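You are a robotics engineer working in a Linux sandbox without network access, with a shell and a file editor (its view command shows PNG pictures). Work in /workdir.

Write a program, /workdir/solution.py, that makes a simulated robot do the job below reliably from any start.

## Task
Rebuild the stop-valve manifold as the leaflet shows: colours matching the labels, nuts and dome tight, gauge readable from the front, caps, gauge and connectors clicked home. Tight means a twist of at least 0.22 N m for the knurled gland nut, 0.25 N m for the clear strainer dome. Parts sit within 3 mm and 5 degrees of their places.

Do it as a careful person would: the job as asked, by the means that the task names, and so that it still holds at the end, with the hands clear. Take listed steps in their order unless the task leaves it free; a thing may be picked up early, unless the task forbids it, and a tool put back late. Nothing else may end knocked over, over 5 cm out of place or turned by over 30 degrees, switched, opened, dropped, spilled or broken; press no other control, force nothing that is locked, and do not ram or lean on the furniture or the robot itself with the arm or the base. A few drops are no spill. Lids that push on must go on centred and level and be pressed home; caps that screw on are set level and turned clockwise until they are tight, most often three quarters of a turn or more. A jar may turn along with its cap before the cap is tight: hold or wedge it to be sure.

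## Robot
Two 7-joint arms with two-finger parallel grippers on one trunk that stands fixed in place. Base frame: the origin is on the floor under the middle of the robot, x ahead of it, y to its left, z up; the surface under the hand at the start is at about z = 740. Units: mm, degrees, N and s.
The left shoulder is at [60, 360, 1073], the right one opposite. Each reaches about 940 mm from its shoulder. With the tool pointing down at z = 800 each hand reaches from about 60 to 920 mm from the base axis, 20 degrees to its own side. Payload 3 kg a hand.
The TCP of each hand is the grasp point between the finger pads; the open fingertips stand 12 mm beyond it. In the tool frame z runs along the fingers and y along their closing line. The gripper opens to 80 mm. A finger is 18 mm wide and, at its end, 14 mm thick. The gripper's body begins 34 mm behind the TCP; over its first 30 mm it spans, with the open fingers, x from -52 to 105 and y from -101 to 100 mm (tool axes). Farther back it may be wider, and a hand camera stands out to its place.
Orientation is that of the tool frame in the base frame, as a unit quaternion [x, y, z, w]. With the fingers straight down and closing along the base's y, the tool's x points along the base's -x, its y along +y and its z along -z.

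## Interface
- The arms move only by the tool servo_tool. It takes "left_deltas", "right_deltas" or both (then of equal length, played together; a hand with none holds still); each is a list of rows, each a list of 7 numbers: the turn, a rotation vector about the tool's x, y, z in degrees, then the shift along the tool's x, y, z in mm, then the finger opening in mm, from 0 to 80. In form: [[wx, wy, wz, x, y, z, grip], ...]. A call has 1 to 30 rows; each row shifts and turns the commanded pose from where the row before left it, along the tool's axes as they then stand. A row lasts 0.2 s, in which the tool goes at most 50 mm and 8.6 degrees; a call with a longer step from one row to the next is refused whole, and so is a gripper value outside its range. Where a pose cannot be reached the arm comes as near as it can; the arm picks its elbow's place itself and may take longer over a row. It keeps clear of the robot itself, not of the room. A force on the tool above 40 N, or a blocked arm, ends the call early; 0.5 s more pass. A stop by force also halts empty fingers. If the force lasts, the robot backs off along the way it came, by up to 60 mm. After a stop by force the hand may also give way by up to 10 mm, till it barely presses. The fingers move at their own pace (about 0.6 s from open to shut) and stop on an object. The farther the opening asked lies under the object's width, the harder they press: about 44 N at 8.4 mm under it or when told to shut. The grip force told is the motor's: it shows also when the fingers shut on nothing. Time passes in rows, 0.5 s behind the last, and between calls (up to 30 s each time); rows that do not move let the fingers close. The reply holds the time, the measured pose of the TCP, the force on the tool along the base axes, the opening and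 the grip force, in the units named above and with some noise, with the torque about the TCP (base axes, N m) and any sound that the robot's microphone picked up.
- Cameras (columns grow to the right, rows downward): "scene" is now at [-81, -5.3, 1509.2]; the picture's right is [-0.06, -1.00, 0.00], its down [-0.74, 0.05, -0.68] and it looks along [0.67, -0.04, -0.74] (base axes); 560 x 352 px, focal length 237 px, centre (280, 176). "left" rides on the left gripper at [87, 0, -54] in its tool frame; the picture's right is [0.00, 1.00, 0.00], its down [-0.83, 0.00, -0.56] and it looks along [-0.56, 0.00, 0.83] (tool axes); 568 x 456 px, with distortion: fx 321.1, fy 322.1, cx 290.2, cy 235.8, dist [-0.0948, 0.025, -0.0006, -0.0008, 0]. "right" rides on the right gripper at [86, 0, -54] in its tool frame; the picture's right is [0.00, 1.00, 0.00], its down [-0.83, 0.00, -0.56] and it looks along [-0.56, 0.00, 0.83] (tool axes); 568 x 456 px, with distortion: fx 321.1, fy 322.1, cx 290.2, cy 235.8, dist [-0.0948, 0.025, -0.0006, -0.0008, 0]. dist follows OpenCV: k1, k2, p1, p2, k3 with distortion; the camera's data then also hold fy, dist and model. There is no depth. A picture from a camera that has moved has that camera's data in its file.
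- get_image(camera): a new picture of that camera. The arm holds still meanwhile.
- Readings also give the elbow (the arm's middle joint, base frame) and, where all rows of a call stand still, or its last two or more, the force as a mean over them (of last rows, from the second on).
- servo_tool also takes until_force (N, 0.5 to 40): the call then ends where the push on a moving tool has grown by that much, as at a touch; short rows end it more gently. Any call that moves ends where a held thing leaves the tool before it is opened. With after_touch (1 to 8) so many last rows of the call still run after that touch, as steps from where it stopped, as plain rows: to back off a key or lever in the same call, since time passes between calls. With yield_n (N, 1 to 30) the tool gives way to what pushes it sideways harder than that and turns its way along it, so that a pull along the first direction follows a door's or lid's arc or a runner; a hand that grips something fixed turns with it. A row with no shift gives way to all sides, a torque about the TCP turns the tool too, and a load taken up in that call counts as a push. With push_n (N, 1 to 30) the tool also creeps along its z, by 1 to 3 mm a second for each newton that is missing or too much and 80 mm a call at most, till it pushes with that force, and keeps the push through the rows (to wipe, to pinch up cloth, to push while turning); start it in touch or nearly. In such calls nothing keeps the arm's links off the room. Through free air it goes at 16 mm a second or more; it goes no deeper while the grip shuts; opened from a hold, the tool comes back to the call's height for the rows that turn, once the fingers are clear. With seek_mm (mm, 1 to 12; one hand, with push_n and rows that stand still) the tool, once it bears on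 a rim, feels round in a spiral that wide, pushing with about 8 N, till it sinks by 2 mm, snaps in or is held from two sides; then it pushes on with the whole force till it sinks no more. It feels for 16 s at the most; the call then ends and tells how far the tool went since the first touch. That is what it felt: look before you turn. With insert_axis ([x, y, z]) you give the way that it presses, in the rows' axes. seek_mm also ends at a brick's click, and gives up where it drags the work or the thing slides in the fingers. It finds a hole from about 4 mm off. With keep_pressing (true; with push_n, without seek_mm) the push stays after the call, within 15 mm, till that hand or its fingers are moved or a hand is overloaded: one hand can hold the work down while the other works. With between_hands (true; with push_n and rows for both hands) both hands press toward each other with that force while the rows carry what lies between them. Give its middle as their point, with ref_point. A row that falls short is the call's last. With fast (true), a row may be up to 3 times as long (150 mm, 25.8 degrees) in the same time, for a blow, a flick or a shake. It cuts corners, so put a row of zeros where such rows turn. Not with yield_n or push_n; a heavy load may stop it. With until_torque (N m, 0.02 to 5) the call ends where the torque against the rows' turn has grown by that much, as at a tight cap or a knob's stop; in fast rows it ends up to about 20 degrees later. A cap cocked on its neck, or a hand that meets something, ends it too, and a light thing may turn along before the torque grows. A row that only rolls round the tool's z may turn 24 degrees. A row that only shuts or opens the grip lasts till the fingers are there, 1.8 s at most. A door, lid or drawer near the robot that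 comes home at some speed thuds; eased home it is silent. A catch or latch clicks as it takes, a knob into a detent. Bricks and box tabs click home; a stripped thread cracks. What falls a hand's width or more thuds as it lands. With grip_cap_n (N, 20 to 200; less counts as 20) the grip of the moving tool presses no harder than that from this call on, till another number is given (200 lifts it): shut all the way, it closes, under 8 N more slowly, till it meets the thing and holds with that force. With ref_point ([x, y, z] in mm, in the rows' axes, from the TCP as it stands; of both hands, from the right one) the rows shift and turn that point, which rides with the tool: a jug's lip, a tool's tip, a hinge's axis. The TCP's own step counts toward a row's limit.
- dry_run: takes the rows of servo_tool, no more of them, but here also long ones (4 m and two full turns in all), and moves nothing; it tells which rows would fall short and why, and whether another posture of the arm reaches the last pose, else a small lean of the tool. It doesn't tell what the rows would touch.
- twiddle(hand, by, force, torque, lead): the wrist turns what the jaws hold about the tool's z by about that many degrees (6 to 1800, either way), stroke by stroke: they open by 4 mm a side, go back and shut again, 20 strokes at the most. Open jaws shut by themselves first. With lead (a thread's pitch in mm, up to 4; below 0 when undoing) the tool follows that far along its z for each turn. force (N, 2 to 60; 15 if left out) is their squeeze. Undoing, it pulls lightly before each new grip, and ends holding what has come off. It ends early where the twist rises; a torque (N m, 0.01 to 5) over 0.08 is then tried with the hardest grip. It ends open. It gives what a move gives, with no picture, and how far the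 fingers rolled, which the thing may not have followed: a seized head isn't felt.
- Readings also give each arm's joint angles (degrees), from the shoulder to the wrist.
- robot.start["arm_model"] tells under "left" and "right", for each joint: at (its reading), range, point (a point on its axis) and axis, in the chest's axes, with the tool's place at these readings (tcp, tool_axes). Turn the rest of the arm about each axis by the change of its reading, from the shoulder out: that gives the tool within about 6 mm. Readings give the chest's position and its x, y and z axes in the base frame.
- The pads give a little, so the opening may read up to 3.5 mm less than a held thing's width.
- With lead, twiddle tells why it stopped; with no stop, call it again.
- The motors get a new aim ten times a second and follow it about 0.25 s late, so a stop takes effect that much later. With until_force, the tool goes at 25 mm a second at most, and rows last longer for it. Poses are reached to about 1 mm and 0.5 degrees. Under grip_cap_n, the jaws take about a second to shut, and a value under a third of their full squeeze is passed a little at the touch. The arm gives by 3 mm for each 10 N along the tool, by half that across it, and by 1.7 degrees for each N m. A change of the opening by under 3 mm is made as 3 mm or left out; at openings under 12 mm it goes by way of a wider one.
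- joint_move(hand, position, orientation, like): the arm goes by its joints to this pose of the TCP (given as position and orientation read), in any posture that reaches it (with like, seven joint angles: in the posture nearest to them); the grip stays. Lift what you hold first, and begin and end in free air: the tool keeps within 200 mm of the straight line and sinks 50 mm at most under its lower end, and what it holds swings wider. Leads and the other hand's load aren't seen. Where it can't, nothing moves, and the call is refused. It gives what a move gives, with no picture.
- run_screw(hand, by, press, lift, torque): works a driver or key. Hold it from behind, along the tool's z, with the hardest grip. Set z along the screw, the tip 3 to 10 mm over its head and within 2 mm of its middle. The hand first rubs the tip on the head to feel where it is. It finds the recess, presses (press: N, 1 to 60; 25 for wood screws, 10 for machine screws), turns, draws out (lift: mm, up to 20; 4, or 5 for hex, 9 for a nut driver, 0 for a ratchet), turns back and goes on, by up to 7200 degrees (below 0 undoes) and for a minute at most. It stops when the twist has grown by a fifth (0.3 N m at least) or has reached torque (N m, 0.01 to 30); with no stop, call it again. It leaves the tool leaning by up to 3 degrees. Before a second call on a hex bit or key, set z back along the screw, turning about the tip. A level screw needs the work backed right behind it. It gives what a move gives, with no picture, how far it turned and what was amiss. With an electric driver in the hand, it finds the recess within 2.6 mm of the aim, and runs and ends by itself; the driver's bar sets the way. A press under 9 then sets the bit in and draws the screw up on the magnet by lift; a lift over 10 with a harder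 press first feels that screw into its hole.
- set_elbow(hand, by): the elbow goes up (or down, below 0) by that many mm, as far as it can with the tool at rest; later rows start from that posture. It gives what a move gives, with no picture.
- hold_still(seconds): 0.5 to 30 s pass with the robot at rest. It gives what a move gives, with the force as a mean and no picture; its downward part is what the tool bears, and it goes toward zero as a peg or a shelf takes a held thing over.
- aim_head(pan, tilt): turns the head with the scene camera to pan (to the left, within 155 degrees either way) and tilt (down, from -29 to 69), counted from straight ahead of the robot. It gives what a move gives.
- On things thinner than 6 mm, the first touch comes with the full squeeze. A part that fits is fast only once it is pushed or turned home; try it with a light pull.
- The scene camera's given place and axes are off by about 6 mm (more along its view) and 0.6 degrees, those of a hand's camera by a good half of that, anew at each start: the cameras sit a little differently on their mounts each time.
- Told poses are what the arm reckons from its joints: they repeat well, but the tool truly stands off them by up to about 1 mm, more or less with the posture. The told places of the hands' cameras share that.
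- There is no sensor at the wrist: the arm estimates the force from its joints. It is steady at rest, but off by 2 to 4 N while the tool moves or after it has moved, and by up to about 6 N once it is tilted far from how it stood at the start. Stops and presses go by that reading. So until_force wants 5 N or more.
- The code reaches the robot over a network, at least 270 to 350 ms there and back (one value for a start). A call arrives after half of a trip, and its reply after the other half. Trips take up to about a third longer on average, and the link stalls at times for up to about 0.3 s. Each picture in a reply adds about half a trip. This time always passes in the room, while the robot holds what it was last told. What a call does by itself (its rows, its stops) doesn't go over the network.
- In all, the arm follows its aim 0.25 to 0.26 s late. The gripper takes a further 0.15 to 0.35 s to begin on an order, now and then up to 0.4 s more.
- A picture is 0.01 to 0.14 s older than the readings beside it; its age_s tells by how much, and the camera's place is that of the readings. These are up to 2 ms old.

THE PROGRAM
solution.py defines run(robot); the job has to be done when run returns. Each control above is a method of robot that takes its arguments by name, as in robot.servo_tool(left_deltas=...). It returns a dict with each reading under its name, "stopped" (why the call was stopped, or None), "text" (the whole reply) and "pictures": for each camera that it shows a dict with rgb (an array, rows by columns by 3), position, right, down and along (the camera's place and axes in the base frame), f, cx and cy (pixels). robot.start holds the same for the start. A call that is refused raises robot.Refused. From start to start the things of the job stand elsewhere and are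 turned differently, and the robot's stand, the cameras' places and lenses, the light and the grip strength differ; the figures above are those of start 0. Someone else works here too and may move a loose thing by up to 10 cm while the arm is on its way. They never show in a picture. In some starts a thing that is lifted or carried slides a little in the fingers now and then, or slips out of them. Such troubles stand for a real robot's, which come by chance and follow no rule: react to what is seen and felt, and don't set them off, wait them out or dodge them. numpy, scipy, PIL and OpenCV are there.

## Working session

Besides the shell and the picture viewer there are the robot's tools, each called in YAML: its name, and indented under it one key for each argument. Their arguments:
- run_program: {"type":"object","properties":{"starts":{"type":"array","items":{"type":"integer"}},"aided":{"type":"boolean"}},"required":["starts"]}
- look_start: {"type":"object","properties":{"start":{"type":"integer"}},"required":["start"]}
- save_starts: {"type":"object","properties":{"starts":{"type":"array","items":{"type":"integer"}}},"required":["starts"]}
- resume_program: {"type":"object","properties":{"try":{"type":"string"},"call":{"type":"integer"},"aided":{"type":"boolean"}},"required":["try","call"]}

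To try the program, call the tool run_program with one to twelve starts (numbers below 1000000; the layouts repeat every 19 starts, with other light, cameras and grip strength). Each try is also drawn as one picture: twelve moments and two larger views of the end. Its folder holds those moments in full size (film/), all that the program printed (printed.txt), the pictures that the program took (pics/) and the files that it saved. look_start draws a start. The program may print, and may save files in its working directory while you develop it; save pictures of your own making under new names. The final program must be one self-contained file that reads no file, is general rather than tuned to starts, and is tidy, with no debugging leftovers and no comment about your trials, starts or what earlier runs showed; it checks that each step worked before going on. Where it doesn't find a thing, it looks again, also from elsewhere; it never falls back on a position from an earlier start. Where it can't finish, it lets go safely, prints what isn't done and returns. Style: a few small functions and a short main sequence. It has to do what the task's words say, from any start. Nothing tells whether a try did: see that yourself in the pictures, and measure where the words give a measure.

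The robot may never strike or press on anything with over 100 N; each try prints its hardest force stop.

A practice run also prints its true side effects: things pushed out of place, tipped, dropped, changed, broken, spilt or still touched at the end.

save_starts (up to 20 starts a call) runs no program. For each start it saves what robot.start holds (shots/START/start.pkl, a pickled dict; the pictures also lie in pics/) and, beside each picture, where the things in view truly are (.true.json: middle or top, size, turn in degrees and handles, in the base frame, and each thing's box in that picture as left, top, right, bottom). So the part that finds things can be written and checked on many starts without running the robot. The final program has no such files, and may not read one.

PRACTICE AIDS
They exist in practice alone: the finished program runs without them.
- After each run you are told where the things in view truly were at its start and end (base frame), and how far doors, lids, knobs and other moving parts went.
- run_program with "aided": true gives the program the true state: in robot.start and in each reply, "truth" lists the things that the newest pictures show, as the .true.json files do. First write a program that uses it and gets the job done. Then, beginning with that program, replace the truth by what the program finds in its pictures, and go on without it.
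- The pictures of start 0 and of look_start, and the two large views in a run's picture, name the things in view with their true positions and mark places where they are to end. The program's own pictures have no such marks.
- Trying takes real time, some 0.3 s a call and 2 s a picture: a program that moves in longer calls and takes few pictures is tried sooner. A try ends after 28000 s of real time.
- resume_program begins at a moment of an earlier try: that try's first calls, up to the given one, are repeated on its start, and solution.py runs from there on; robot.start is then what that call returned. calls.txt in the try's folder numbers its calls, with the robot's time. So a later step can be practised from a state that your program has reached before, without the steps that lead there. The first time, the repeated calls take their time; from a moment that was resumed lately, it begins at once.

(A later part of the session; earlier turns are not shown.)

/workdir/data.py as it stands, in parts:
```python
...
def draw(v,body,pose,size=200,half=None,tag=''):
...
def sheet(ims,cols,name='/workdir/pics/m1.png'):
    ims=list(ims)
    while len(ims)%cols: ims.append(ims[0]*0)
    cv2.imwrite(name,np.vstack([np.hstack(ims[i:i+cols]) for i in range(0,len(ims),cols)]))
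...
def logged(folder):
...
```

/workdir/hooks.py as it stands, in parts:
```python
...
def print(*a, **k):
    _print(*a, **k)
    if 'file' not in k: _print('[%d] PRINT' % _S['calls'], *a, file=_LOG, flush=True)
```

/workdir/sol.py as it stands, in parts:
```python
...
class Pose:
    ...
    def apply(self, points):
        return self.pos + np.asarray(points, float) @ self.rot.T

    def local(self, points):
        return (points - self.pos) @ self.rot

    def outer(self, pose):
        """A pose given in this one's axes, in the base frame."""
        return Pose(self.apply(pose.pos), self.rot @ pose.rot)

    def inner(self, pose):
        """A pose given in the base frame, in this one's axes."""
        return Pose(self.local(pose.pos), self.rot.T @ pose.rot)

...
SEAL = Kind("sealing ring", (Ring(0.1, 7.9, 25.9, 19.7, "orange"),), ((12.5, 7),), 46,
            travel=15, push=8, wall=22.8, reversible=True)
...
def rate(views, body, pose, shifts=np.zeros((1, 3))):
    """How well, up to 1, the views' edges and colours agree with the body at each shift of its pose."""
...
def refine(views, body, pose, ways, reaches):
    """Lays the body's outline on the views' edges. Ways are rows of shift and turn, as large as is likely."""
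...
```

```bash
cd /workdir && sed -n '/PLAN sealing/,/PLAN gauge/p' runs/024_start11/log.txt | cut -c1-250; echo; sed -n '/PLAN sealing/,/PLAN strainer/p' runs/024_start{13,7,3}/log.txt | grep -v seen | cut -c1-250
```

```text
[396] PLAN sealing ring (0, 130) [ 686.9 -349.1  740.4] lean 0 right yaw 60 tilt 0 h 12  t=819 cpu 1s J3 [1, 48]
[400]   seen #96 [ 687.  -348.1  739.8] lean 0 spin 0 rate 0.65 last 0.65 err [ 1.  -0.1 -0.2]
[402]   seen #97 [ 687.1 -348.1  739.9] lean 0 spin 0 rate 0.68 last 0.63 err [ 1.1 -0.1 -0.2]
[404]   seen #98 [ 686.9 -348.1  740.1] lean 0 spin 0 rate 0.64 last 0.45 err [ 0.9 -0.1  0. ]
[405]   held [-0.3 22.8 15.1] [-0.1 -0.1] gap 7.0
[410]   inhand #100 r 0.28 SLID [-1.8 -0.   0.2] [ 1.6 -0. ] r 0.40
[410]   port [651.9  17.1 740.3] moved [-0.6  0.9  0. ] yaw -0.63 rate 0.39
[413]     servo_tool {'until_force': 6} [662.4  -3.  818.9] F [ 1.   1.  -0.1] gap 6.8 stopped in row 9 (right hand): TOUCH
[413]   sink 6 short 17.2 side [0.7 0.6] yaw 30 tilt -1.4
[414]     servo_tool {'push_n': 10, 'seek_mm': 4} [664.8  -0.8 818.8] F [-0.8  0.1  4.6] gap 6.8 the right tool went since the first touch: [2.2, 2.2, 0.1] | stopped in row 5 (right hand): it sank and bears again, or is held from two sides; the comma
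[420]     servo_tool {'until_force': 12} [652.7  17.7 811.6] F [2.8 0.7 2.7] gap 44.0 stopped in row 19 (right hand): TOUCH
[420]   sink 12 short 5.4 side [0.8 0.6] yaw -45 tilt -0.1
[422]   port [651.6  16.8 740.3] moved [-0.4 -0.3  0. ] yaw -0.66 rate 0.24
[422]   INSPECT #101 sealing ring rise 12.5 rate 0.20 clicked [True, False] err [ -3.4  -1.2 -12.8] 
[422] SEARCH sealing ring [651.6  16.8 790.2]
[435]   port [651.5  17.3 739.2] moved [-0.1  0.4 -1.1] yaw -0.85 rate 0.35
[435]   INSPECT #106 sealing ring rise 11.0 rate 0.39 clicked [True, False] err [ -3.5  -0.7 -13.8] 
[435] FOUND [651.5  17.3 800.2] lean 0 err [-3.5 -0.7 -2.8] #106
[435]    truth [([655.0, 18.0, 803.0], 32)]
[444]     servo_tool {'until_force': 12} [652.3  15.8 822.9] F [1.5 0.2 3.2] gap 44.0 stopped in row 9 (right hand): TOUCH
[444]   sink 12 short 17.8 side [ 0.8 -1.5] yaw 0 tilt 0.0
[446]   port [651.5  17.3 739.2] moved [0. 0. 0.] yaw -0.85 rate 0.17
[446]   INSPECT #107 sealing ring rise 15.5 rate 0.17 clicked [True, False] err [ -2.5  -0.7 -13.8] 
[446] SEARCH sealing ring [651.5  17.3 789.2]
[457]   port [651.6  17.2 739.8] moved [ 0.1 -0.1  0.6] yaw -0.96 rate 0.34
[457]   INSPECT #112 sealing ring rise 11.5 rate 0.40 clicked [True, False] err [ -2.4  -0.8 -13.3] 
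[457] FOUND [651.6  17.2 801.2] lean 0 err [-2.4 -0.8 -1.8] #112
[457]    truth [([654.0, 18.0, 803.0], 31)]
[466]     servo_tool {'until_force': 12} [652.   15.7 823.1] F [ 1.8 -0.6  3.6] gap 44.0 stopped in row 10 (right hand): TOUCH
[466]   sink 12 short 17.4 side [ 0.4 -1.5] yaw 0 tilt 0.1
[468]   port [651.6  17.2 739.8] moved [0. 0. 0.] yaw -0.96 rate 0.16
[468]   INSPECT #113 sealing ring rise 14.0 rate 0.17 clicked [True, False] err [ -2.4  -0.8 -13.3] 
[468] SEARCH sealing ring [651.6  17.2 789.7]
[479]   port [651.8  17.  739.4] moved [ 0.2 -0.1 -0.4] yaw -1.08 rate 0.33
[479]   INSPECT #118 sealing ring rise 6.0 rate 0.39 clicked [True, False] err [ -2.2  -1.  -13.7] 
[479] FOUND [651.8  17.  795.3] lean 0 err [-2.2 -1.  -7.7] #118
[479]    truth [([654.0, 18.0, 803.0], 31)]
[488]     servo_tool {'until_force': 12} [652.6  15.8 822.8] F [ 1.8 -0.2  2. ] gap 44.0 stopped in row 10 (right hand): TOUCH
[488]   sink 12 short 17.5 side [ 0.8 -1.2] yaw -0 tilt 0.0
[490]   port [651.8  17.  739.4] moved [0. 0. 0.] yaw -1.08 rate 0.18
[490]   INSPECT #119 sealing ring rise 15.0 rate 0.17 clicked [True, False] err [ -2.2  -1.  -13.7] 
[490] PLAN none sealing ring
[490] PRINT sealing ring: none is seen where a hand can take it
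[490] PRINT Not done: sealing ring
[490] PRINT Not done: strainer
[490] PRINT Not done: dome
[490] PLAN gauge (0, 63) [ 735.8 -258.5  743.6] lean 0 right yaw -60 tilt 0 h 42  t=1031 cpu 1s J3 [45, -15]

[405] PLAN sealing ring (0, 130) [ 721.3 -336.2  741.1] lean 0 right yaw 45 tilt 0 h 12  t=823 cpu 1s J3 [-10, 15]
[414]   held [ 0.3 22.7 15.6] [-0.1  0.5] gap 7.2
[419]   inhand #103 r 0.19 SLID [-1.9 -0.  -0.3] [1.4 0. ] r 0.50
[419]   port [651.2  67.6 739.5] moved [0.1 0.4 0.2] yaw -0.34 rate 0.37
[422]     servo_tool {'until_force': 6} [661.8  47.9 818.4] F [ 0.6 -0.3 -0.9] gap 7.2 stopped in row 9 (right hand): TOUCH
[422]   sink 6 short 17.5 side [0.4 0.7] yaw 30 tilt -1.1
[423]     servo_tool {'push_n': 10, 'seek_mm': 4} [662.9  49.4 818.5] F [ 0.  -0.3 -0.2] gap 7.2 the right tool went since the first touch: [1.3, 1.2, 0.1] | stopped in row 5 (right hand): it sank and bears again, or is held from two sides; the comma
[424]     servo_tool {'push_n': 10, 'seek_mm': 4} [658.2  46.8 818.1] F [ 2.  -1.2  0.5] gap 7.2 the right tool went since the first touch: [-4.8, -2.4, -0.2] | stopped in row 5 (right hand): it sank and bears again, or is held from two sides; the co
[430]     servo_tool {'until_force': 12} [651.2  67.3 806. ] F [ 1.3 -0.5  0.7] gap 44.1 stopped in row 22 (right hand): TOUCH
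[430]   sink 12 short 0.6 side [-0.  -0.3] yaw -0 tilt -0.0
[432]   port [651.   67.5 739.5] moved [-0.2 -0.1  0. ] yaw -0.23 rate 0.35
[432]   INSPECT #104 sealing ring rise 1.0 rate 0.45 clicked [True, False] err [-1.  -0.5 -0.5] 
[432] PLAN strainer (0, 130) [642.4 223.  739.5] lean 0 left yaw -45 tilt 0 h 45  t=888 cpu 0s J3 [-10, 10]
[417] PLAN sealing ring (0, 130) [ 799.2 -189.2  740.8] lean 0 right yaw 0 tilt 0 h 12  t=844 cpu 1s J3 [44, -11]
[426]   held [ 0.6 22.8 15.7] [-0.   0.2] gap 7.0
[431]   inhand #108 r 0.14 SLID [-2.1  0.   0.1] [1.5 0. ] r 0.40
[431]   port [650.8 169.  740.4] moved [0.6 0.1 0.4] yaw -0.62 rate 0.32
[434]     servo_tool {'until_force': 6} [655.6 147.  820.6] F [0.9 0.5 2.3] gap 7.0 stopped in row 7 (right hand): TOUCH
[434]   sink 6 short 18.4 side [0.  0.3] yaw 15 tilt -1.3
[435]     servo_tool {'push_n': 10, 'seek_mm': 4} [656.6 149.3 819.6] F [ 0.5 -1.4  0.9] gap 7.0 the right tool went since the first touch: [0.2, 1.6, 0.7] | stopped in row 5 (right hand): it sank and bears again, or is held from two sides; the comma
[441]     servo_tool {'until_force': 12} [651.4 169.6 806.8] F [0.4 0.2 2.3] gap 44.0 stopped in row 21 (right hand): TOUCH
[441]   sink 12 short 0.5 side [0.6 0.6] yaw -0 tilt 0.0
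[443]   port [651.2 168.7 740.4] moved [ 0.4 -0.3  0. ] yaw -0.48 rate 0.38
[443]   INSPECT #109 sealing ring rise 0.5 rate 0.44 clicked [True, False] err [0.2 0.7 0.3] 
[443] PLAN strainer (0, 130) [397.2 210.8 738.8] lean 0 left yaw -30 tilt 0 h 45  t=902 cpu 0s J3 [25, 6]
[451] PLAN sealing ring (0, 130) [ 780.5 -340.4  740.2] lean 0 right yaw 0 tilt 0 h 12  t=939 cpu 1s J3 [0, 32]
[460]   held [  1.2 -22.8  16.1] [-0.2  0. ] gap 7.0
[465]   inhand #118 r 0.20 SLID [-2.4 -0.   0.9] [1.9 0. ] r 0.40
[465]   port [700.9  67.7 739.5] moved [ 0.5  0.3 -0.1] yaw -0.05 rate 0.34
[468]     servo_tool {'until_force': 6} [685.2  83.7 819.5] F [-0.5  0.1  1.1] gap 7.0 stopped in row 8 (right hand): TOUCH
[468]   sink 6 short 17.0 side [1.  0.5] yaw 45 tilt -2.2
[469]     servo_tool {'push_n': 10, 'seek_mm': 4} [683.8  84.3 818.2] F [-0.7 -0.5  1.8] gap 7.0 the right tool went since the first touch: [-1.4, 0.4, -0.2] | stopped in row 5 (right hand): it sank and bears again, or is held from two sides; the com
[475]     servo_tool {'until_force': 12} [700.9  67.5 806.1] F [-0.9 -0.4  0.9] gap 44.0 stopped in row 23 (right hand): TOUCH
[475]   sink 12 short 0.7 side [-0.  -0.2] yaw 45 tilt -0.0
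[477]   port [699.2  67.5 739.5] moved [-1.8 -0.2  0. ] yaw 0.07 rate 0.35
[477]   INSPECT #119 sealing ring rise 1.0 rate 0.48 clicked [False, False] err [ 0.2 -0.5 -0.5] 
[477] PLAN strainer (0, 130) [504.1 -33.1 740.4] lean 0 left yaw -45 tilt 0 h 45  t=997 cpu 0s J3 [0, 30]
```

```bash
cd /workdir && cat > v1.py <<'X'
from data import *
from sol import *
ims=[]
for f,ns in (('024_start11',(98,99,100,101,104)),('024_start13',(101,102,103,104,104)),('024_start3',(116,117,118,119,119))):
    L,get=logged(f)
    ev=[e for e in L['events'] if e['what']=='inhand' and 'ring' in e['kind']][0]; held=Pose(*ev['pose'])
    ins=[e for e in L['events'] if e['what']=='inspect' and 'ring' in e['kind']][0]
    for i,n in enumerate(ns):
        v=get(n); pose=v.tool.outer(held) if i<3 else Pose(*ins['pose']).outer(Pose(np.array([0,130,46.])))
        ims.append(draw(v,SEAL.body,pose,300,tag='%s #%d'%(f,n)))
sheet(ims,5)
X
python3 v1.py
```

```text
(no output)
```

View /workdir/pics/m1.png

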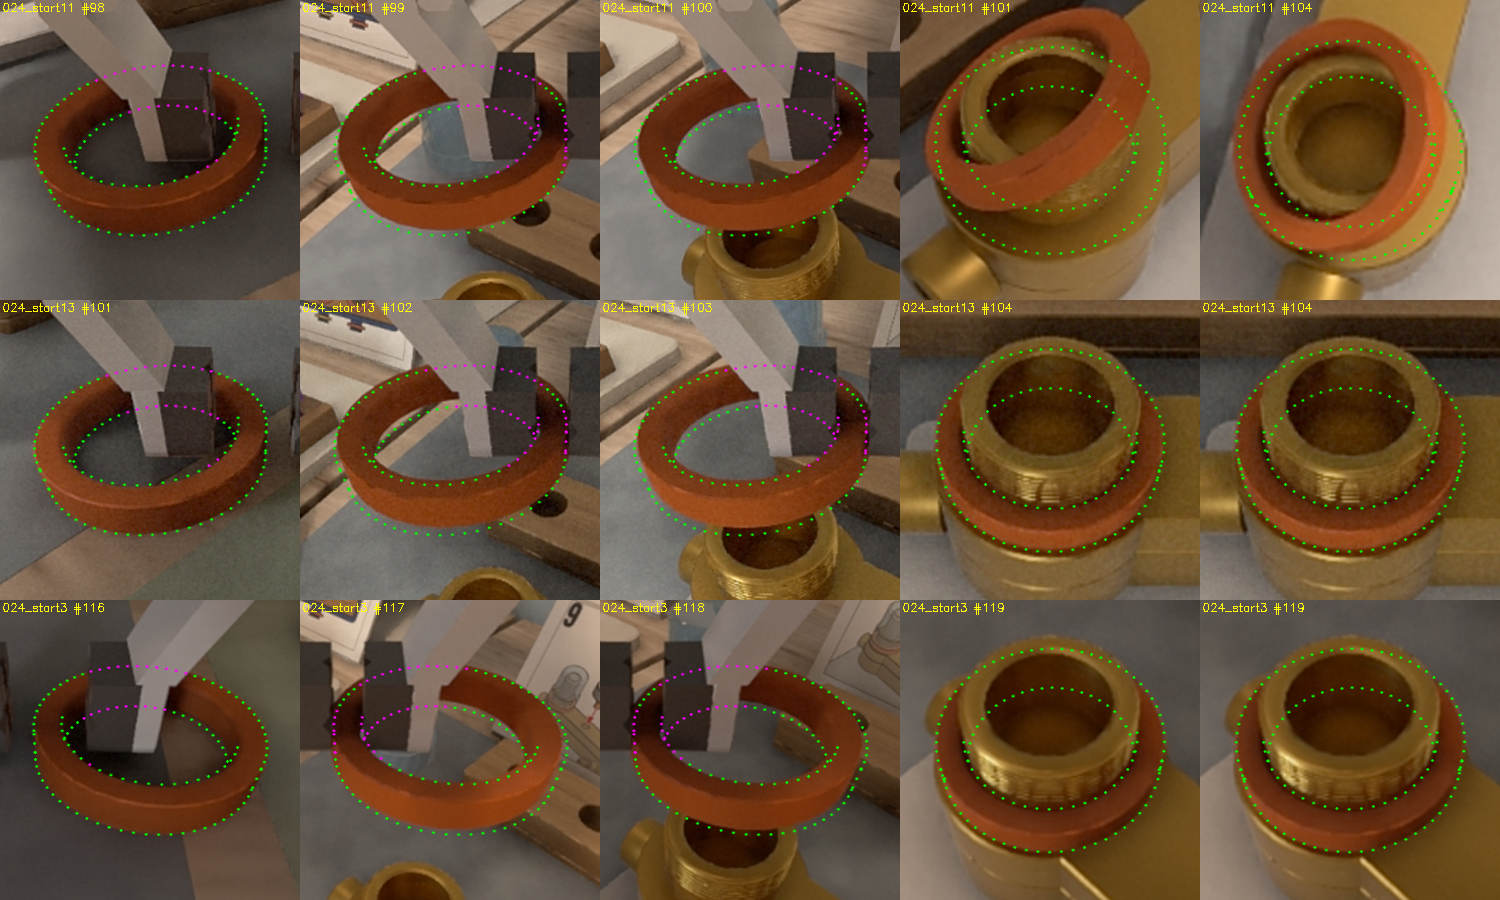

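```bash
cd /workdir && cat > v2.py <<'X'
from data import *
from sol import *
np.set_printoptions(precision=1,suppress=True,linewidth=200)
for f in ('024_start11','024_start13','024_start3','024_start7'):
    L,get=logged(f)
    for ev in [e for e in L['events'] if e['what']=='inhand' and 'ring' in e['kind']]:
      held=Pose(*ev['pose'])
      for n in range(ev['views'][0]-2,ev['views'][0]+1):
        v=get(n); t=[t for t in v.truth if 'sealing' in t['name']][0]
        pose=v.tool.outer(held); x,y,z=v.tool.rot.T; out=[]
        for ways in ([[*5*z,0,0,0]],[[*5*x,0,0,0]],[[*5*z,0,0,0],[0,0,0,*8*x]],[[*5*z,0,0,0],[*5*x,0,0,0],[*5*y,0,0,0],[0,0,0,*8*x],[0,0,0,*8*y]]):
            s=refine([v],SEAL.body,pose,np.array(ways),(8,5,3,2,1.5)); h=v.tool.inner(s)
            out+=[h.apply(SEAL.middle)-held.apply(SEAL.middle),np.degrees(h.rot[:2,2]),'%.2f |'%rate([v],SEAL.body,s)[0]]
        print(f[4:],n,'true-pred',v.tool.local(np.array(t['centre']))-held.apply(SEAL.middle),t['tilt'],'|',*out)
X
python3 v2.py
```

```text
start11 98 true-pred [ 0.3  0.9 -0.1] 0 | [-0.  -0.  -0.2] [-0.1 -0.1] 0.45 | [ 0.1 -0.  -0. ] [-0.1 -0.1] 0.44 | [-0.  -0.  -0.2] [-0.1 -0.2] 0.45 | [-0.3  0.5  0.1] [0.2 0.3] 0.47 |
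start11 99 true-pred [ 1.3 -1.8 -0.7] 0 | [-0.  -0.  -0.9] [-0.1 -0.1] 0.32 | [-1.4 -0.  -0. ] [-0.1 -0.1] 0.42 | [ 0.  0. -1.] [-0.1  0.1] 0.32 | [-0.7 -0.7 -0.6] [0.9 0.1] 0.42 |
start11 100 true-pred [ 1.  -1.4 -1.4] 1 | [ 0.   0.  -0.9] [-0.1 -0.1] 0.35 | [-1.4  0.  -0. ] [-0.1 -0.1] 0.43 | [ 0.   0.  -0.9] [-0.1  0.2] 0.35 | [-0.7 -0.7 -0.6] [ 1. -0.] 0.41 |
start13 101 true-pred [ 0.3 -0.2 -0.4] 0 | [ 0.   0.  -0.1] [-0.1  0.5] 0.62 | [ 0.1 -0.  -0. ] [-0.1  0.5] 0.61 | [-0.  -0.  -0.1] [-0.1  0.1] 0.62 | [ 0.1  0.1 -0.1] [0.5 0.3] 0.60 |
start13 102 true-pred [-0.8 -1.5 -1.1] 1 | [-0.  -0.  -1.5] [-0.1  0.5] 0.32 | [-1.9  0.  -0. ] [-0.1  0.5] 0.44 | [-0.   0.  -1.6] [-0.1  1.3] 0.33 | [-1.1 -0.5 -0.8] [0.6 0.4] 0.47 |
start13 103 true-pred [-0.7 -0.6 -1.1] 0 | [-0.   0.  -1.8] [-0.1  0.5] 0.40 | [-1.9 -0.   0. ] [-0.1  0.5] 0.48 | [ 0.  -0.  -1.7] [-0.1 -0.4] 0.39 | [-1.2 -0.5 -0.8] [0.9 0.3] 0.52 |
start3 116 true-pred [-0.  -0.4 -0.6] 0 | [-0.  -0.  -0.2] [-0.2  0. ] 0.47 | [ 0. -0. -0.] [-0.2  0. ] 0.46 | [-0.   0.  -0.2] [-0.2  0.5] 0.47 | [ 0.1 -0.3 -0.1] [ 0.4 -0.1] 0.48 |
start3 117 true-pred [-1.3  1.  -0.1] 0 | [-0.   0.  -0.7] [-0.2 -0. ] 0.32 | [-1.4 -0.  -0. ] [-0.2 -0. ] 0.43 | [ 0.  -0.  -0.8] [-0.2 -0.9] 0.33 | [-1.7  0.5  0.2] [ 1.4 -0.5] 0.47 |
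start3 118 true-pred [-0.8  1.1 -0.7] 0 | [-0.  -0.  -0.7] [-0.2  0. ] 0.27 | [-1.3  0.  -0. ] [-0.2  0. ] 0.36 | [ 0.  -0.  -0.8] [-0.2 -0.3] 0.28 | [-1.6  0.5  0.1] [ 1.5 -0.4] 0.41 |
start7 106 true-pred [0.7 0.1 0.2] 0 | [-0.  -0.   0.2] [-0.   0.2] 0.40 | [ 0.3  0.  -0. ] [-0.   0.2] 0.40 | [-0.  -0.   0.2] [-0.  -0.1] 0.40 | [0.1 0.1 0.3] [0.9 0.1] 0.40 |
start7 107 true-pred [-1.2 -1.5 -0.9] 0 | [-0.  -0.  -1.2] [-0.   0.2] 0.25 | [-1.9 -0.  -0. ] [-0.   0.2] 0.33 | [-0.   0.  -1.4] [-0.   1.3] 0.28 | [-1.4 -0.5 -0.5] [1.2 0.2] 0.36 |
start7 108 true-pred [-0.8 -1.5 -0.9] 0 | [ 0.   0.  -1.3] [-0.   0.2] 0.32 | [-1.9 -0.  -0. ] [-0.   0.2] 0.38 | [ 0.   0.  -1.4] [-0.   1.2] 0.33 | [-1.4 -0.5 -0.6] [1.1 0.3] 0.42 |
```

```bash
cd /workdir && cat > lg.sh <<'X'
#!/bin/bash
# lg.sh folder from to : compact log
sed -n "/$2/,/${3:-zzzz}/p" /workdir/runs/$1/log.txt | grep -v "stroke [0-9]* \[.*\] $\|until_torque\|TOUCH$" | sed -e 's/  */ /g' -e 's/; the commanded.*//' -e 's/it sank and bears.*/OK/' -e 's/stopped in row [0-9]* ([a-z]* hand)//' -e 's/the [a-z]* tool went since the first touch/went/' -e "s/servo_tool //" -e 's/clicked //' | cut -c1-${W:-175}
X
chmod +x lg.sh; ./lg.sh 024_start3 "PLAN gauge"
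```

```text
[570] PLAN gauge (0, 63) [ 846.9 -219.4 746.5] lean 0 right yaw 15 tilt 5 h 36 STAGE t=1195 cpu 1s J3 [6, 10]
[574] seen #139 [ 846.6 -219.7 747.4] lean 0 spin 1 rate 0.59 last 0.59 
[576] seen #140 [ 846.7 -219.6 747.2] lean 0 spin 2 rate 0.62 last 0.56 
[578] seen #141 [ 846.7 -219.6 747.2] lean 0 spin 2 rate 0.61 last 0.46 
[579] held [ 3.7 -0.2 38.5] [-5.1 0.3] gap 38.6
[585] SET DOWN [470.1 30.2 761.2] lean 0 lost False [470.4 30.3 833.4 29.9 5.1]
[585] PLAN gauge (0, 63) [470.1 30.2 740. ] lean 0 left yaw -45 tilt 0 h 36 t=1234 cpu 1s J3 [-17, 29]
[591] seen #142 [470.8 30.5 738.8] lean 0 spin 15 rate 0.47 last 0.47 
[593] seen #143 [471. 30.6 739.5] lean 0 spin 16 rate 0.51 last 0.47 err [ 0. -0.4 -0.3]
[595] seen #144 [470.8 30.7 739.9] lean 0 spin 16 rate 0.46 last 0.34 err [-0.2 -0.3 0.1]
[596] held [ 0.6 0.2 38.2] [-0.1 -0.3] gap 38.9
[597] {} [470.8 30.2 874.4] F [ 2.2 -1.1 -1.4] gap 0.0 heard: thud | : the held thing left the tool
[597] PRINT gauge: it slipped out of the fingers
[597] SEARCH gauge [470.5 30.6 857.4]
[610] cands 0.55 [519. 82. 760.] L180; 0.17 [510. 76. 754.] L0; 0.15 [618. -45. 802.] L68; 0.14 [608. -94. 803.] L58; 0.13 [ 626. -115. 770.] L180;
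[610] FOUND [518.9 82.4 759.8] lean 180 err [ 0.9 0.4 -1.2] #149
[610] truth [([518.0, 82.0, 761.0], 180)]
[610] PLAN gauge (0, 63) [518.9 82.4 781. ] lean 180 left yaw -120 tilt 35 h 36 STAGE t=1282 cpu 32s J3 [33, 1]
[613] seen #150 [518.7 83.7 781.4] lean 180 spin 180 rate 0.45 last 0.45 err [ 0.7 1.7 -0.8]
[615] seen #151 [519.1 84. 782. ] lean 180 spin 180 rate 0.46 last 0.43 err [ 1.1 2. -0.2]
[617] seen #152 [519.2 83.9 781.9] lean 180 spin 180 rate 0.45 last 0.38 err [ 1.2 1.9 -0.3]
[618] held [-11. -0.2 -13.4] [35.3 0.2] gap 38.4
[626] SET DOWN [411.5 89. 762.9] lean 90 lost True [413. 86.6 819.5 -60.2 -54.5]
[626] SEARCH gauge [411.5 89. 762.9]
[639] cands 0.42 [409. 90. 759.] L90; 0.13 [410. 88. 767.] L58; 0.10 [512. -71. 744.] L61; 0.08 [410. 88. 758.] L180; 0.06 [570. 245. 807.] L180;
[639] FOUND [408.7 90.1 759.2] lean 90 err [ 0.7 1.1 -0.8] #157
[639] truth [([408.0, 89.0, 760.0], 90)]
[639] PLAN gauge (0, 63) [419.3 71.7 759.4] lean 90 left yaw -60 tilt 35 h 36 STAGE t=1370 cpu 2s J3 [-1, 1]
[644] seen #158 [419.3 70.7 758.7] lean 90 spin 119 rate 0.52 last 0.52 
[646] seen #159 [418.7 71.5 760.7] lean 91 spin -75 rate 0.52 last 0.46 
[648] seen #160 [418.7 71.5 760.7] lean 91 spin -92 rate 0.53 last 0.50 
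[649] held [-29.4 -0.2 25. ] [55.9 0.3] gap 38.9
[657] SET DOWN [410.6 89.9 761.2] lean 0 lost False [414. 88.2 833.2 -30. -55.7]
[657] PLAN gauge (0, 63) [410.6 89.9 740. ] lean 0 right yaw 90 tilt 0 h 36 t=1418 cpu 1s J3 [-19, 1]
[661] seen #161 [409. 90.2 738.6] lean 0 spin 132 rate 0.47 last 0.47 
[663] seen #162 [409.3 90.2 738.8] lean 0 spin 132 rate 0.52 last 0.50 
[665] seen #163 [409.3 89.4 740. ] lean 0 spin 132 rate 0.49 last 0.43 
[666] held [ 1.2 -0.1 37.8] [-0.1 0.1] gap 38.9
[671] inhand #165 r 0.41 
[671] port [698.1 1.2 739.4] moved [-0.3 -0.5 -2.4] yaw 0.77 rate 0.38
[674] sink 6 short 2.0 side [ 0.5 -0.1] yaw -41 tilt 0.0
[675] sink 28 short 0.6 side [-0.3 -0.2] yaw -41 tilt 0.0
[678] port [698.1 0.8 739.4] moved [-0. -0.4 0. ] yaw 0.79 rate 0.38
[678] INSPECT #166 gauge rise 0.5 rate 0.56 [False, True] dial 0.0
[678] PLAN connector (-58, 0) [ 845.7 -154.4 748.4] lean 0 right yaw 15 tilt 5 h 41 t=1465 cpu 1s J3 [-44, 4]
[682] seen #167 [ 846. -154.7 747.2] lean 0 spin 0 rate 0.63 last 0.63 err [-1. 0.3 0.6]
[684] seen #168 [ 846.2 -154.8 746.9] lean 0 spin 0 rate 0.67 last 0.60 err [-0.8 0.2 0.3]
[686] seen #169 [ 845.8 -154.9 747.4] lean 0 spin 0 rate 0.64 last 0.50 err [-1.2 0.1 0.8]
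[687] held [ 4. 0.2 43.1] [-5.2 -0.3] gap 10.6
[693] inhand #171 r 0.45 
[693] port [640.5 -62.1 739.9] moved [-0.4 0.9 0.5] yaw 0.56 rate 0.47
[696] sink 6 short 11.7 side [-0.1 -0.3] yaw 15 tilt 4.9
[697] {'until_force': 28} [643.1 -61.5 807.1] F [-4.4 -4.4 23. ] gap 10.6 heard: snap
[697] sink 28 short -0.1 side [2.5 1.1] yaw 15 tilt 5.7
[701] port [640.6 -62.4 739.9] moved [ 0.1 -0.3 0. ] yaw 0.80 rate 0.43
[701] INSPECT #172 connector rise 3.5 rate 0.52 [False, True] err [-205.4 -7.4 17.3] 
[711] sink 32 short 1.6 side [ 0.7 -2.1] yaw -30 tilt 0.5
[714] port [641.6 -61.5 739.9] moved [0.9 0.9 0. ] yaw 0.51 rate 0.49
[714] INSPECT #173 connector rise 2.5 rate 0.59 [False, True] err [-204.4 -6.5 17.3] 
[714] PLAN connector (-58, -66) [ 845.4 -104.6 748.5] lean 0 right yaw 15 tilt 10 h 41 t=1539 cpu 1s J3 [-33, -10]
[718] seen #174 [ 845.8 -105. 747.5] lean 0 spin 0 rate 0.60 last 0.60 err [-0.2 -0. 0.9]
[720] seen #175 [ 846.1 -104.8 746.9] lean 0 spin 0 rate 0.59 last 0.50 err [0.1 0.2 0.3]
[722] seen #176 [ 845.8 -104.8 747.1] lean 0 spin 0 rate 0.54 last 0.38 err [-0.2 0.2 0.5]
[723] held [ 7.5 0.2 42.8] [-9.7 -0.2] gap 10.6
[729] inhand #178 r 0.04 SLID [ 2.4 -0. 9. ] [1.5 0. ] r 0.45
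[729] port [ 641.6 -128.4 739.9] moved [-0.5 -0.9 0. ] yaw 0.65 rate 0.45
[732] sink 6 short 10.5 side [-0.1 0.3] yaw -0 tilt 8.1
[733] sink 28 short 0.9 side [2.7 0.3] yaw 0 tilt 8.4
[740] sink 32 short 6.0 side [2. 0.7] yaw -0 tilt 0.5
[742] port [ 641.7 -128.5 739.9] moved [ 0. -0.1 0. ] yaw 0.44 rate 0.48
[742] INSPECT #179 connector rise 5.5 rate 0.56 [False, False] err [-0.3 -0.5 -5.7] 
[750] sink 32 short 6.1 side [ 2.4 -2.3] yaw 0 tilt 0.2
[752] port [ 642.5 -128.1 739.9] moved [0.8 0.4 0. ] yaw 0.58 rate 0.49
[752] INSPECT #180 connector rise 5.5 rate 0.41 [False, False] err [-0.5 0.9 -4.7] 
[759] sink 32 short 6.8 side [ 1. -1.5] yaw 0 tilt 0.5
[761] port [ 642.8 -128.2 739.9] moved [ 0.3 -0.1 0. ] yaw 0.60 rate 0.48
[761] INSPECT #181 connector rise 5.5 rate 0.39 [False, False] err [ 0.8 0.8 -5.7] 
[768] sink 32 short 6.4 side [ 2.8 -1.8] yaw -0 tilt 0.8
[770] port [ 643.1 -127.9 739.9] moved [0.3 0.3 0. ] yaw 0.58 rate 0.49
[770] INSPECT #182 connector rise 4.5 rate 0.38 [False, False] err [ 0.1 1.1 -4.7] 
[777] sink 32 short 6.5 side [ 1.5 -0.8] yaw -0 tilt 0.3
[779] port [ 642.7 -128. 739.9] moved [-0.3 -0.1 0. ] yaw 0.52 rate 0.49
[779] INSPECT #183 connector rise 5.0 rate 0.41 [False, False] err [-0.3 1. -5.7] 
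[786] sink 32 short 6.7 side [ 3.6 -0.3] yaw -0 tilt 0.3
[788] port [ 642.5 -127.9 739.9] moved [-0.2 0.1 0. ] yaw 0.53 rate 0.49
[788] INSPECT #184 connector rise 5.5 rate 0.38 [False, False] err [-0.5 1.1 -5.7] 
[795] sink 32 short 6.9 side [ 3. -1.8] yaw -0 tilt 0.3
[797] port [ 642.8 -127.9 739.9] moved [0.3 0. 0. ] yaw 0.57 rate 0.49
[797] INSPECT #185 connector rise 5.0 rate 0.31 [False, False] err [-0.2 1.1 -5.7] 
[804] sink 32 short 7.1 side [ 2.7 -2.4] yaw -0 tilt 0.3
[806] port [ 642.2 -127.8 739.9] moved [-0.6 0.1 0. ] yaw 0.54 rate 0.49
[806] INSPECT #186 connector rise 4.5 rate 0.31 [False, False] err [-0.8 1.2 -5.7] 
[813] sink 32 short 7.3 side [ 3.5 -2.3] yaw 0 tilt 0.5
[815] port [ 642.6 -127.5 739.9] moved [0.3 0.3 0. ] yaw 0.54 rate 0.49
[815] INSPECT #187 connector rise 6.0 rate 0.28 [False, False] err [-0.4 1.5 -5.7] 
[822] sink 32 short 7.4 side [ 2.4 -2. ] yaw 0 tilt 0.5
[824] port [ 642.6 -128.2 739.9] moved [ 0.1 -0.7 0. ] yaw 0.57 rate 0.49
[824] INSPECT #188 connector rise 6.5 rate 0.32 [False, False] err [-0.4 0.8 -5.7] 
[831] sink 32 short 7.4 side [ 3.5 -2.1] yaw -0 tilt 0.5
[833] port [ 642.4 -128.1 739.9] moved [-0.2 0.1 0. ] yaw 0.58 rate 0.49
[833] INSPECT #189 connector rise 5.0 rate 0.34 [False, False] err [-0.6 0.9 -6.7] 
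[840] sink 32 short 7.7 side [ 4.1 -2. ] yaw 0 tilt 0.9
[842] port [ 642.7 -127.8 739.9] moved [0.3 0.2 0. ] yaw 0.54 rate 0.49
[842] INSPECT #190 connector rise 3.5 rate 0.25 [False, False] err [-0.3 1.2 -6.7] 
[842] SEARCH connector [ 642.7 -127.8 788.3]
[854] port [ 641.2 -128.1 739.8] moved [-1.5 -0.3 -0.2] yaw 0.70 rate 0.59
[854] INSPECT #195 connector rise -3.0 rate 0.23 [False, False] err [-1.8 0.9 -6.8] 
[854] cands 0.38 [ 642. -129. 794.] L0; 0.31 [ 642. -128. 781.] L180; 0.17 [688. -0. 808.] L0; 0.17 [640. -63. 761.] L0; 0.14 [635. -62. 806.] L180;
[854] FOUND [ 642.5 -129.4 794.1] lean 0 err [-0.5 -0.4 -0.9] #195
[854] truth [([846.0, -55.0, 771.0], 0), ([643.0, -129.0, 795.0], 5)]
[863] sink 32 short 7.7 side [ 4.2 -1.8] yaw -0 tilt 0.6
[865] port [ 642.7 -128. 739.8] moved [1.5 0.1 0. ] yaw 0.55 rate 0.48
[865] INSPECT #196 connector rise -1.5 rate 0.24 [False, False] err [-0.3 2. -6.8] 
[865] SEARCH connector [ 642.7 -128. 788.2]
[876] port [ 641. -127.9 739.5] moved [-1.7 0.1 -0.3] yaw 0.68 rate 0.59
[876] INSPECT #201 connector rise -3.0 rate 0.22 [False, False] err [-2. 2.1 -7.1] 
[876] cands 0.39 [ 642. -129. 794.] L0; 0.29 [ 642. -128. 780.] L180; 0.17 [688. 0. 807.] L0; 0.14 [633. -63. 811.] L180; 0.14 [684. -0. 812.] L180;
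[876] FOUND [ 642.1 -129.5 793.7] lean 0 err [-0.9 0.5 -1.3] #201
[876] truth [([846.0, -55.0, 771.0], 0), ([643.0, -130.0, 795.0], 5)]
[885] sink 32 short 8.1 side [ 3.3 -2.2] yaw -0 tilt 0.7
[887] port [ 642.7 -127.8 739.5] moved [1.7 0.1 0. ] yaw 0.52 rate 0.49
[887] INSPECT #202 connector rise -1.5 rate 0.22 [False, False] err [-0.3 2.2 -7.1] 
[887] PRINT Not done: connector
[889] SEARCH connector [ 642.7 -127.8 787.9]
[900] cands 0.38 [ 643. -130. 794.] L0; 0.37 [ 642. -130. 787.] L180; 0.17 [689. 0. 808.] L0; 0.14 [634. -62. 808.] L180; 0.13 [624. 28. 748.] L88;
[900] FOUND [ 642.5 -129.7 794. ] lean 0 err [-0.5 0.3 -1. ] #207
[900] truth [([846.0, -55.0, 771.0], 0), ([643.0, -130.0, 795.0], 5)]
[900] PLAN connector (-58, -132) [ 642.5 -129.7 769.6] lean 0 right yaw 15 tilt 0 h 41 t=1996 cpu 1s J3 [-55, 58]
[903] seen #208 [ 642.5 -129.1 769.6] lean 0 spin 0 rate 0.44 last 0.44 err [-0.5 0.9 -1. ]
[905] seen #209 [ 642.4 -129.4 770. ] lean 0 spin 0 rate 0.43 last 0.34 err [-0.6 0.6 -0.6]
[907] seen #210 [ 641.9 -129.7 770.9] lean 0 spin 0 rate 0.40 last 0.29 err [-1.1 0.3 0.3]
[908] held [ 1.5 0.2 43.3] [-0.2 -0.3] gap 10.4
[913] inhand #212 r 0.45 
[913] port [ 641.9 -194.5 739.6] moved [-1.4 -0.7 0.1] yaw 1.02 rate 0.56
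[916] sink 6 short 11.1 side [0. 0.2] yaw 165 tilt 0.6
[917] sink 28 short 0.6 side [ 1.8 -0.3] yaw 165 tilt -0.0
[920] port [ 642.2 -194.5 739.6] moved [ 0.4 -0. 0. ] yaw 1.08 rate 0.47
[920] INSPECT #213 connector rise 0.0 rate 0.38 [False, True] err [ 0.2 -0.5 -1. ] 
[921] PRINT calls 921 clock 2051.1 real 1180
```

```bash
cd /workdir && ./lg.sh 024_start7 "PLAN gauge" "PLAN connector"; ./lg.sh 024_start7 "slipped" "PLAN handwheel" | head -8; ./lg.sh 024_start3 "nut: it slipped" "held"| head -30;  ./lg.sh 024_start3 "PLAN dome" "held"
```

```text
[515] PLAN gauge (0, 63) [ 743.1 -110.7 747.4] lean 0 right yaw 120 tilt 0 h 36 t=1048 cpu 1s J3 [30, -23]
[519] seen #122 [ 743.3 -110.2 746.1] lean 0 spin 3 rate 0.49 last 0.50 
[521] seen #123 [ 743.4 -110.5 746.9] lean 0 spin 3 rate 0.56 last 0.53 err [-0.6 0.5 0.1]
[523] seen #124 [ 743.5 -110.5 746.9] lean 0 spin 3 rate 0.56 last 0.45 err [-0.5 0.5 0.1]
[524] held [ 0.9 -0.1 39.4] [0.3 0.1] gap 38.9
[525] {} [ 743.4 -110.2 866.3] F [ 1.6 -0.2 -0.3] gap 0.0 : the held thing left the tool
[525] PRINT gauge: it slipped out of the fingers
[525] SEARCH gauge [ 744. -111.2 848.1]
[538] cands 0.55 [ 733. -117. 769.] L0; 0.22 [650. -92. 815.] L0; 0.21 [ 742. -122. 776.] L58; 0.18 [ 744. -115. 779.] L64; 0.13 [665. -79. 766.] L87;
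[538] FOUND [ 732.6 -116.5 769.4] lean 0 #129
[538] truth []
[538] PLAN gauge (0, 63) [ 732.6 -116.5 748.2] lean 0 right yaw 120 tilt 0 h 36 t=1094 cpu 1s J3 [7, -24]
[541] seen #130 [ 731.4 -113.6 744.9] lean 0 spin -1 rate 0.31 last 0.32 
[543] seen #131 [ 730.8 -113.2 743.1] lean 0 spin -4 rate 0.27 last 0.19 
[543] PRINT gauge: it is not where it was seen
[543] SEARCH gauge [ 731.4 -113.6 766.1]
[557] cands 0.56 [ 733. -116. 769.] L0; 0.23 [ 733. -125. 776.] L53; 0.21 [650. -92. 815.] L0; 0.21 [648. -27. 812.] L0; 0.20 [ 742. -123. 776.] L60;
[557] FOUND [ 732.7 -116.5 769. ] lean 0 #136
[557] truth []
[557] PLAN gauge (0, 63) [ 732.7 -116.5 747.8] lean 0 right yaw 120 tilt 0 h 36 t=1136 cpu 1s J3 [7, -25]
[560] seen #137 [ 731.4 -113.9 744.8] lean 0 spin -2 rate 0.32 last 0.32 
[562] seen #138 [ 731.6 -114.3 744. ] lean 0 spin -3 rate 0.28 last 0.20 
[564] seen #139 [ 731.1 -113.1 743.6] lean 0 spin -3 rate 0.22 last 0.09 err [-7.9 0.9 -8.2]
[565] held [-0.3 0. 40.1] [ 0.1 -0.1] gap 41.4
[570] inhand #141 r 0.03 
[570] port [649.3 102.9 739.9] moved [ 1.4 0.6 -0.3] yaw 0.09 rate 0.37
[573] sink 6 short 6.7 side [ 0.7 -0.4] yaw 123 tilt -0.1
[574] sink 28 short 5.4 side [2.4 1.9] yaw 123 tilt -0.1
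[580] sink 32 short -15.4 side [-0.3 0.4] yaw 75 tilt 0.2
[582] port [649.1 102.7 739.9] moved [-0.2 -0.2 0. ] yaw -0.21 rate 0.42
[582] INSPECT #142 gauge rise 8.0 rate 0.07 [False, False] dial -82.0
[582] SEARCH gauge [649.1 102.7 793.1]
[595] port [648.8 102.4 739.2] moved [-0.3 -0.3 -0.7] yaw -0.31 rate 0.44
[595] INSPECT #147 gauge rise -3.0 rate 0.02 [False, False] dial 17.0
[595] cands 0.40 [611. 96. 768.] L180; 0.29 [611. 95. 747.] L0; 0.22 [648. 37. 810.] L0; 0.17 [667. 90. 785.] L91; 0.17 [666. 102. 785.] L92;
[595] FOUND [610.8 95.5 768. ] lean 180 #147
[595] truth []
[595] PLAN gauge (0, 63) [610.8 95.5 789.2] lean 180 right yaw 165 tilt -55 h 36 STAGE t=1224 cpu 1s J3 [62, -33]
[599] seen #148 [610.1 95.4 787.9] lean 180 spin 180 rate 0.57 last 0.57 
[601] seen #149 [609.9 95.6 787.9] lean 180 spin 180 rate 0.58 last 0.51 
[603] seen #150 [610. 95.6 788.1] lean 180 spin 180 rate 0.58 last 0.49 
[604] held [18.3 0.3 -4.8] [-54.7 -0.4] gap 38.4
[610] SET DOWN [451. 129.4 760.5] lean 90 lost True [453. 126.9 822.2 119.9 35.2]
[615] SEARCH gauge [451. 129.4 760.5]
[627] cands 0.35 [452. 128. 759.] L90; 0.16 [588. -25. 782.] L180; 0.14 [606. 39. 758.] L56; 0.13 [454. 127. 765.] L58; 0.13 [571. -17. 767.] L88;
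[627] FOUND [452.2 128.1 758.7] lean 90 #155
[627] truth []
[627] PLAN gauge (0, 63) [462.6 109.7 758.9] lean 90 left yaw -61 tilt 35 h 36 STAGE t=1308 cpu 2s J3 [41, -16]
[630] seen #156 [463. 109.8 757.2] lean 89 spin 121 rate 0.46 last 0.46 
[632] seen #157 [462.1 111.1 758.4] lean 88 spin 120 rate 0.43 last 0.45 
[634] seen #158 [462.2 111.1 758.2] lean 87 spin 119 rate 0.42 last 0.36 
[635] held [-27.5 -0.2 27. ] [52.8 0.4] gap 38.6
[643] SET DOWN [450.8 130.1 761.2] lean 0 lost False [455.2 128.1 833.1 -30.3 -53.2]
[643] PLAN gauge (0, 63) [450.8 130.1 740. ] lean 0 right yaw 210 tilt 0 h 36 t=1352 cpu 1s J3 [0, -16]
[647] seen #159 [451.3 129.3 739.9] lean 0 spin -64 rate 0.57 last 0.58 
[649] seen #160 [451.2 129.5 740.2] lean 0 spin -64 rate 0.58 last 0.49 
[651] seen #161 [451.3 129.6 740.6] lean 0 spin -65 rate 0.49 last 0.39 
[652] held [-0.2 -0. 39. ] [0.1 0. ] gap 38.9
[652] PRINT gauge: the hand cannot bring it to its port
[658] SET DOWN [449.9 130.1 761.2] lean 0 lost False [450.1 130.4 833.9 60.2 -0.1]
[658] PLAN gauge (0, 63) [449.9 130.1 740. ] lean 0 right yaw 210 tilt 0 h 36 t=1392 cpu 1s J3 [-28, -20]
[661] seen #162 [449.7 130. 740.3] lean 0 spin 146 rate 0.58 last 0.58 
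[663] seen #163 [449.5 129.9 739.9] lean 0 spin 146 rate 0.59 last 0.50 
[665] seen #164 [449.8 130. 740.4] lean 0 spin 147 rate 0.48 last 0.37 
[666] held [ 1.2 0. 38.1] [-0. -0.] gap 38.9
[671] inhand #166 r 0.40 
[671] port [649.2 102.6 740.1] moved [0.5 0.2 0.9] yaw -0.22 rate 0.45
[674] sink 6 short 1.8 side [0.2 0.2] yaw 63 tilt -0.2
[675] {'until_force': 28} [649.6 103.8 810.8] F [-10.2 -8.2 23.5] gap 38.9 heard: snap
[675] sink 28 short 0.6 side [-0.4 0. ] yaw 63 tilt 0.3
[679] port [649.1 102.9 740.1] moved [-0.1 0.2 0. ] yaw -0.06 rate 0.40
[679] INSPECT #167 gauge rise 0.5 rate 0.56 [False, True] dial -2.0
[679] PLAN connector (-58, 0) [735.9 53.1 748.3] lean 0 left yaw -15 tilt 0 h 41 t=1438 cpu 1s J3 [-28, -20]
[277] PRINT handwheel: it slipped out of the fingers
[280] SEARCH handwheel [509.4 66.7 874.8]
[293] cands 0.40 [485. 68. 746.] L0; 0.10 [624. 157. 760.] L76; 0.09 [670. 71. 806.] L87; 0.07 [608. -0. 748.] L0; 0.07 [381. 203. 766.] L89;
[293] FOUND [484.8 67.7 746. ] lean 0 err [ 0.8 -0.3 0. ] #67
[293] truth [([583.0, -192.0, 746.0], 0), ([484.0, 68.0, 746.0], 0), ([674.0, -230.0, 746.0], 0)]
[293] PLAN handwheel (0, 0) [ 583.1 -191.6 740.1] lean 0 left yaw -75 tilt 0 h 11 t=596 cpu 1s J3 [73, 1]
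[525] PRINT gauge: it slipped out of the fingers
[525] SEARCH gauge [ 744. -111.2 848.1]
[122] PRINT gland nut: it slipped out of the fingers
[122] SEARCH gland nut [603.7 119.6 874.4]
[134] cands 0.75 [752. 161. 747.] L0; 0.75 [590. 152. 747.] L0; 0.58 [513. 68. 746.] L0; 0.57 [590. 152. 747.] L180; 0.50 [702. 69. 799.] L180;
[134] FOUND [589.7 151.8 746.6] lean 0 err [ 0.7 0.8 -0.4] #49
[134] truth [([589.0, 151.0, 747.0], 0), ([512.0, 68.0, 747.0], 0), ([751.0, 160.0, 747.0], 0)]
[134] PLAN gland nut (0, 0) [512.7 67.5 739.9] lean 0 right yaw 60 tilt 0 h 13 t=258 cpu 1s J3 [51, -4]
[139] seen #50 [512.3 68.2 738.9] lean 0 spin 0 rate 0.67 last 0.67 err [ 0.3 0.2 -0.7]
[141] seen #51 [512.3 68.1 739. ] lean 0 spin 0 rate 0.72 last 0.64 err [ 0.3 0.1 -0.6]
[143] seen #52 [512. 67.6 739.8] lean 0 spin 0 rate 0.67 last 0.48 err [ 0. -0.4 0.2]
[144] held [ 0.5 0. 15.3] [-0.1 -0.1] gap 37.2
[498] PLAN dome (0, 130) [824. 182.8 741.7] lean 0 left yaw -30 tilt 0 h 40 t=1040 cpu 0s J3 [24, 10]
[501] seen #126 [824.4 183.1 747.9] lean 0 spin 0 rate 0.24 last 0.23 err [-1.6 0.1 7.4]
[503] seen #127 [824.3 183. 748. ] lean 0 spin 0 rate 0.20 last 0.16 err [-1.7 0. 7.5]
[503] PRINT dome: it is not where it was seen
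[503] SEARCH dome [824.4 183.1 774.4]
[518] cands 0.32 [826. 183. 764.] L0; 0.17 [827. 181. 777.] L180; 0.13 [828. 178. 775.] L83; 0.09 [821. 191. 776.] L89; 0.09 [837. 151. 767.] L89;
[518] FOUND [826.4 183.3 764.3] lean 0 err [ 0.4 0.3 -2.7] #132
[518] truth [([826.0, 183.0, 767.0], 0)]
[518] PLAN dome (0, 130) [826.4 183.3 737.8] lean 0 left yaw -30 tilt 0 h 40 t=1077 cpu 0s J3 [40, 10]
[523] seen #133 [827.6 182.2 735.4] lean 0 spin 0 rate 0.29 last 0.29 err [ 1.6 -0.8 -5.1]
[525] seen #134 [826.7 182.7 739. ] lean 0 spin 0 rate 0.30 last 0.31 err [ 0.7 -0.3 -1.5]
[527] seen #135 [826.7 182.9 739.6] lean 0 spin 0 rate 0.30 last 0.27 err [ 0.7 -0.1 -0.9]
[528] held [ 0.7 -0.2 42.5] [0.1 0.2] gap 45.9
```

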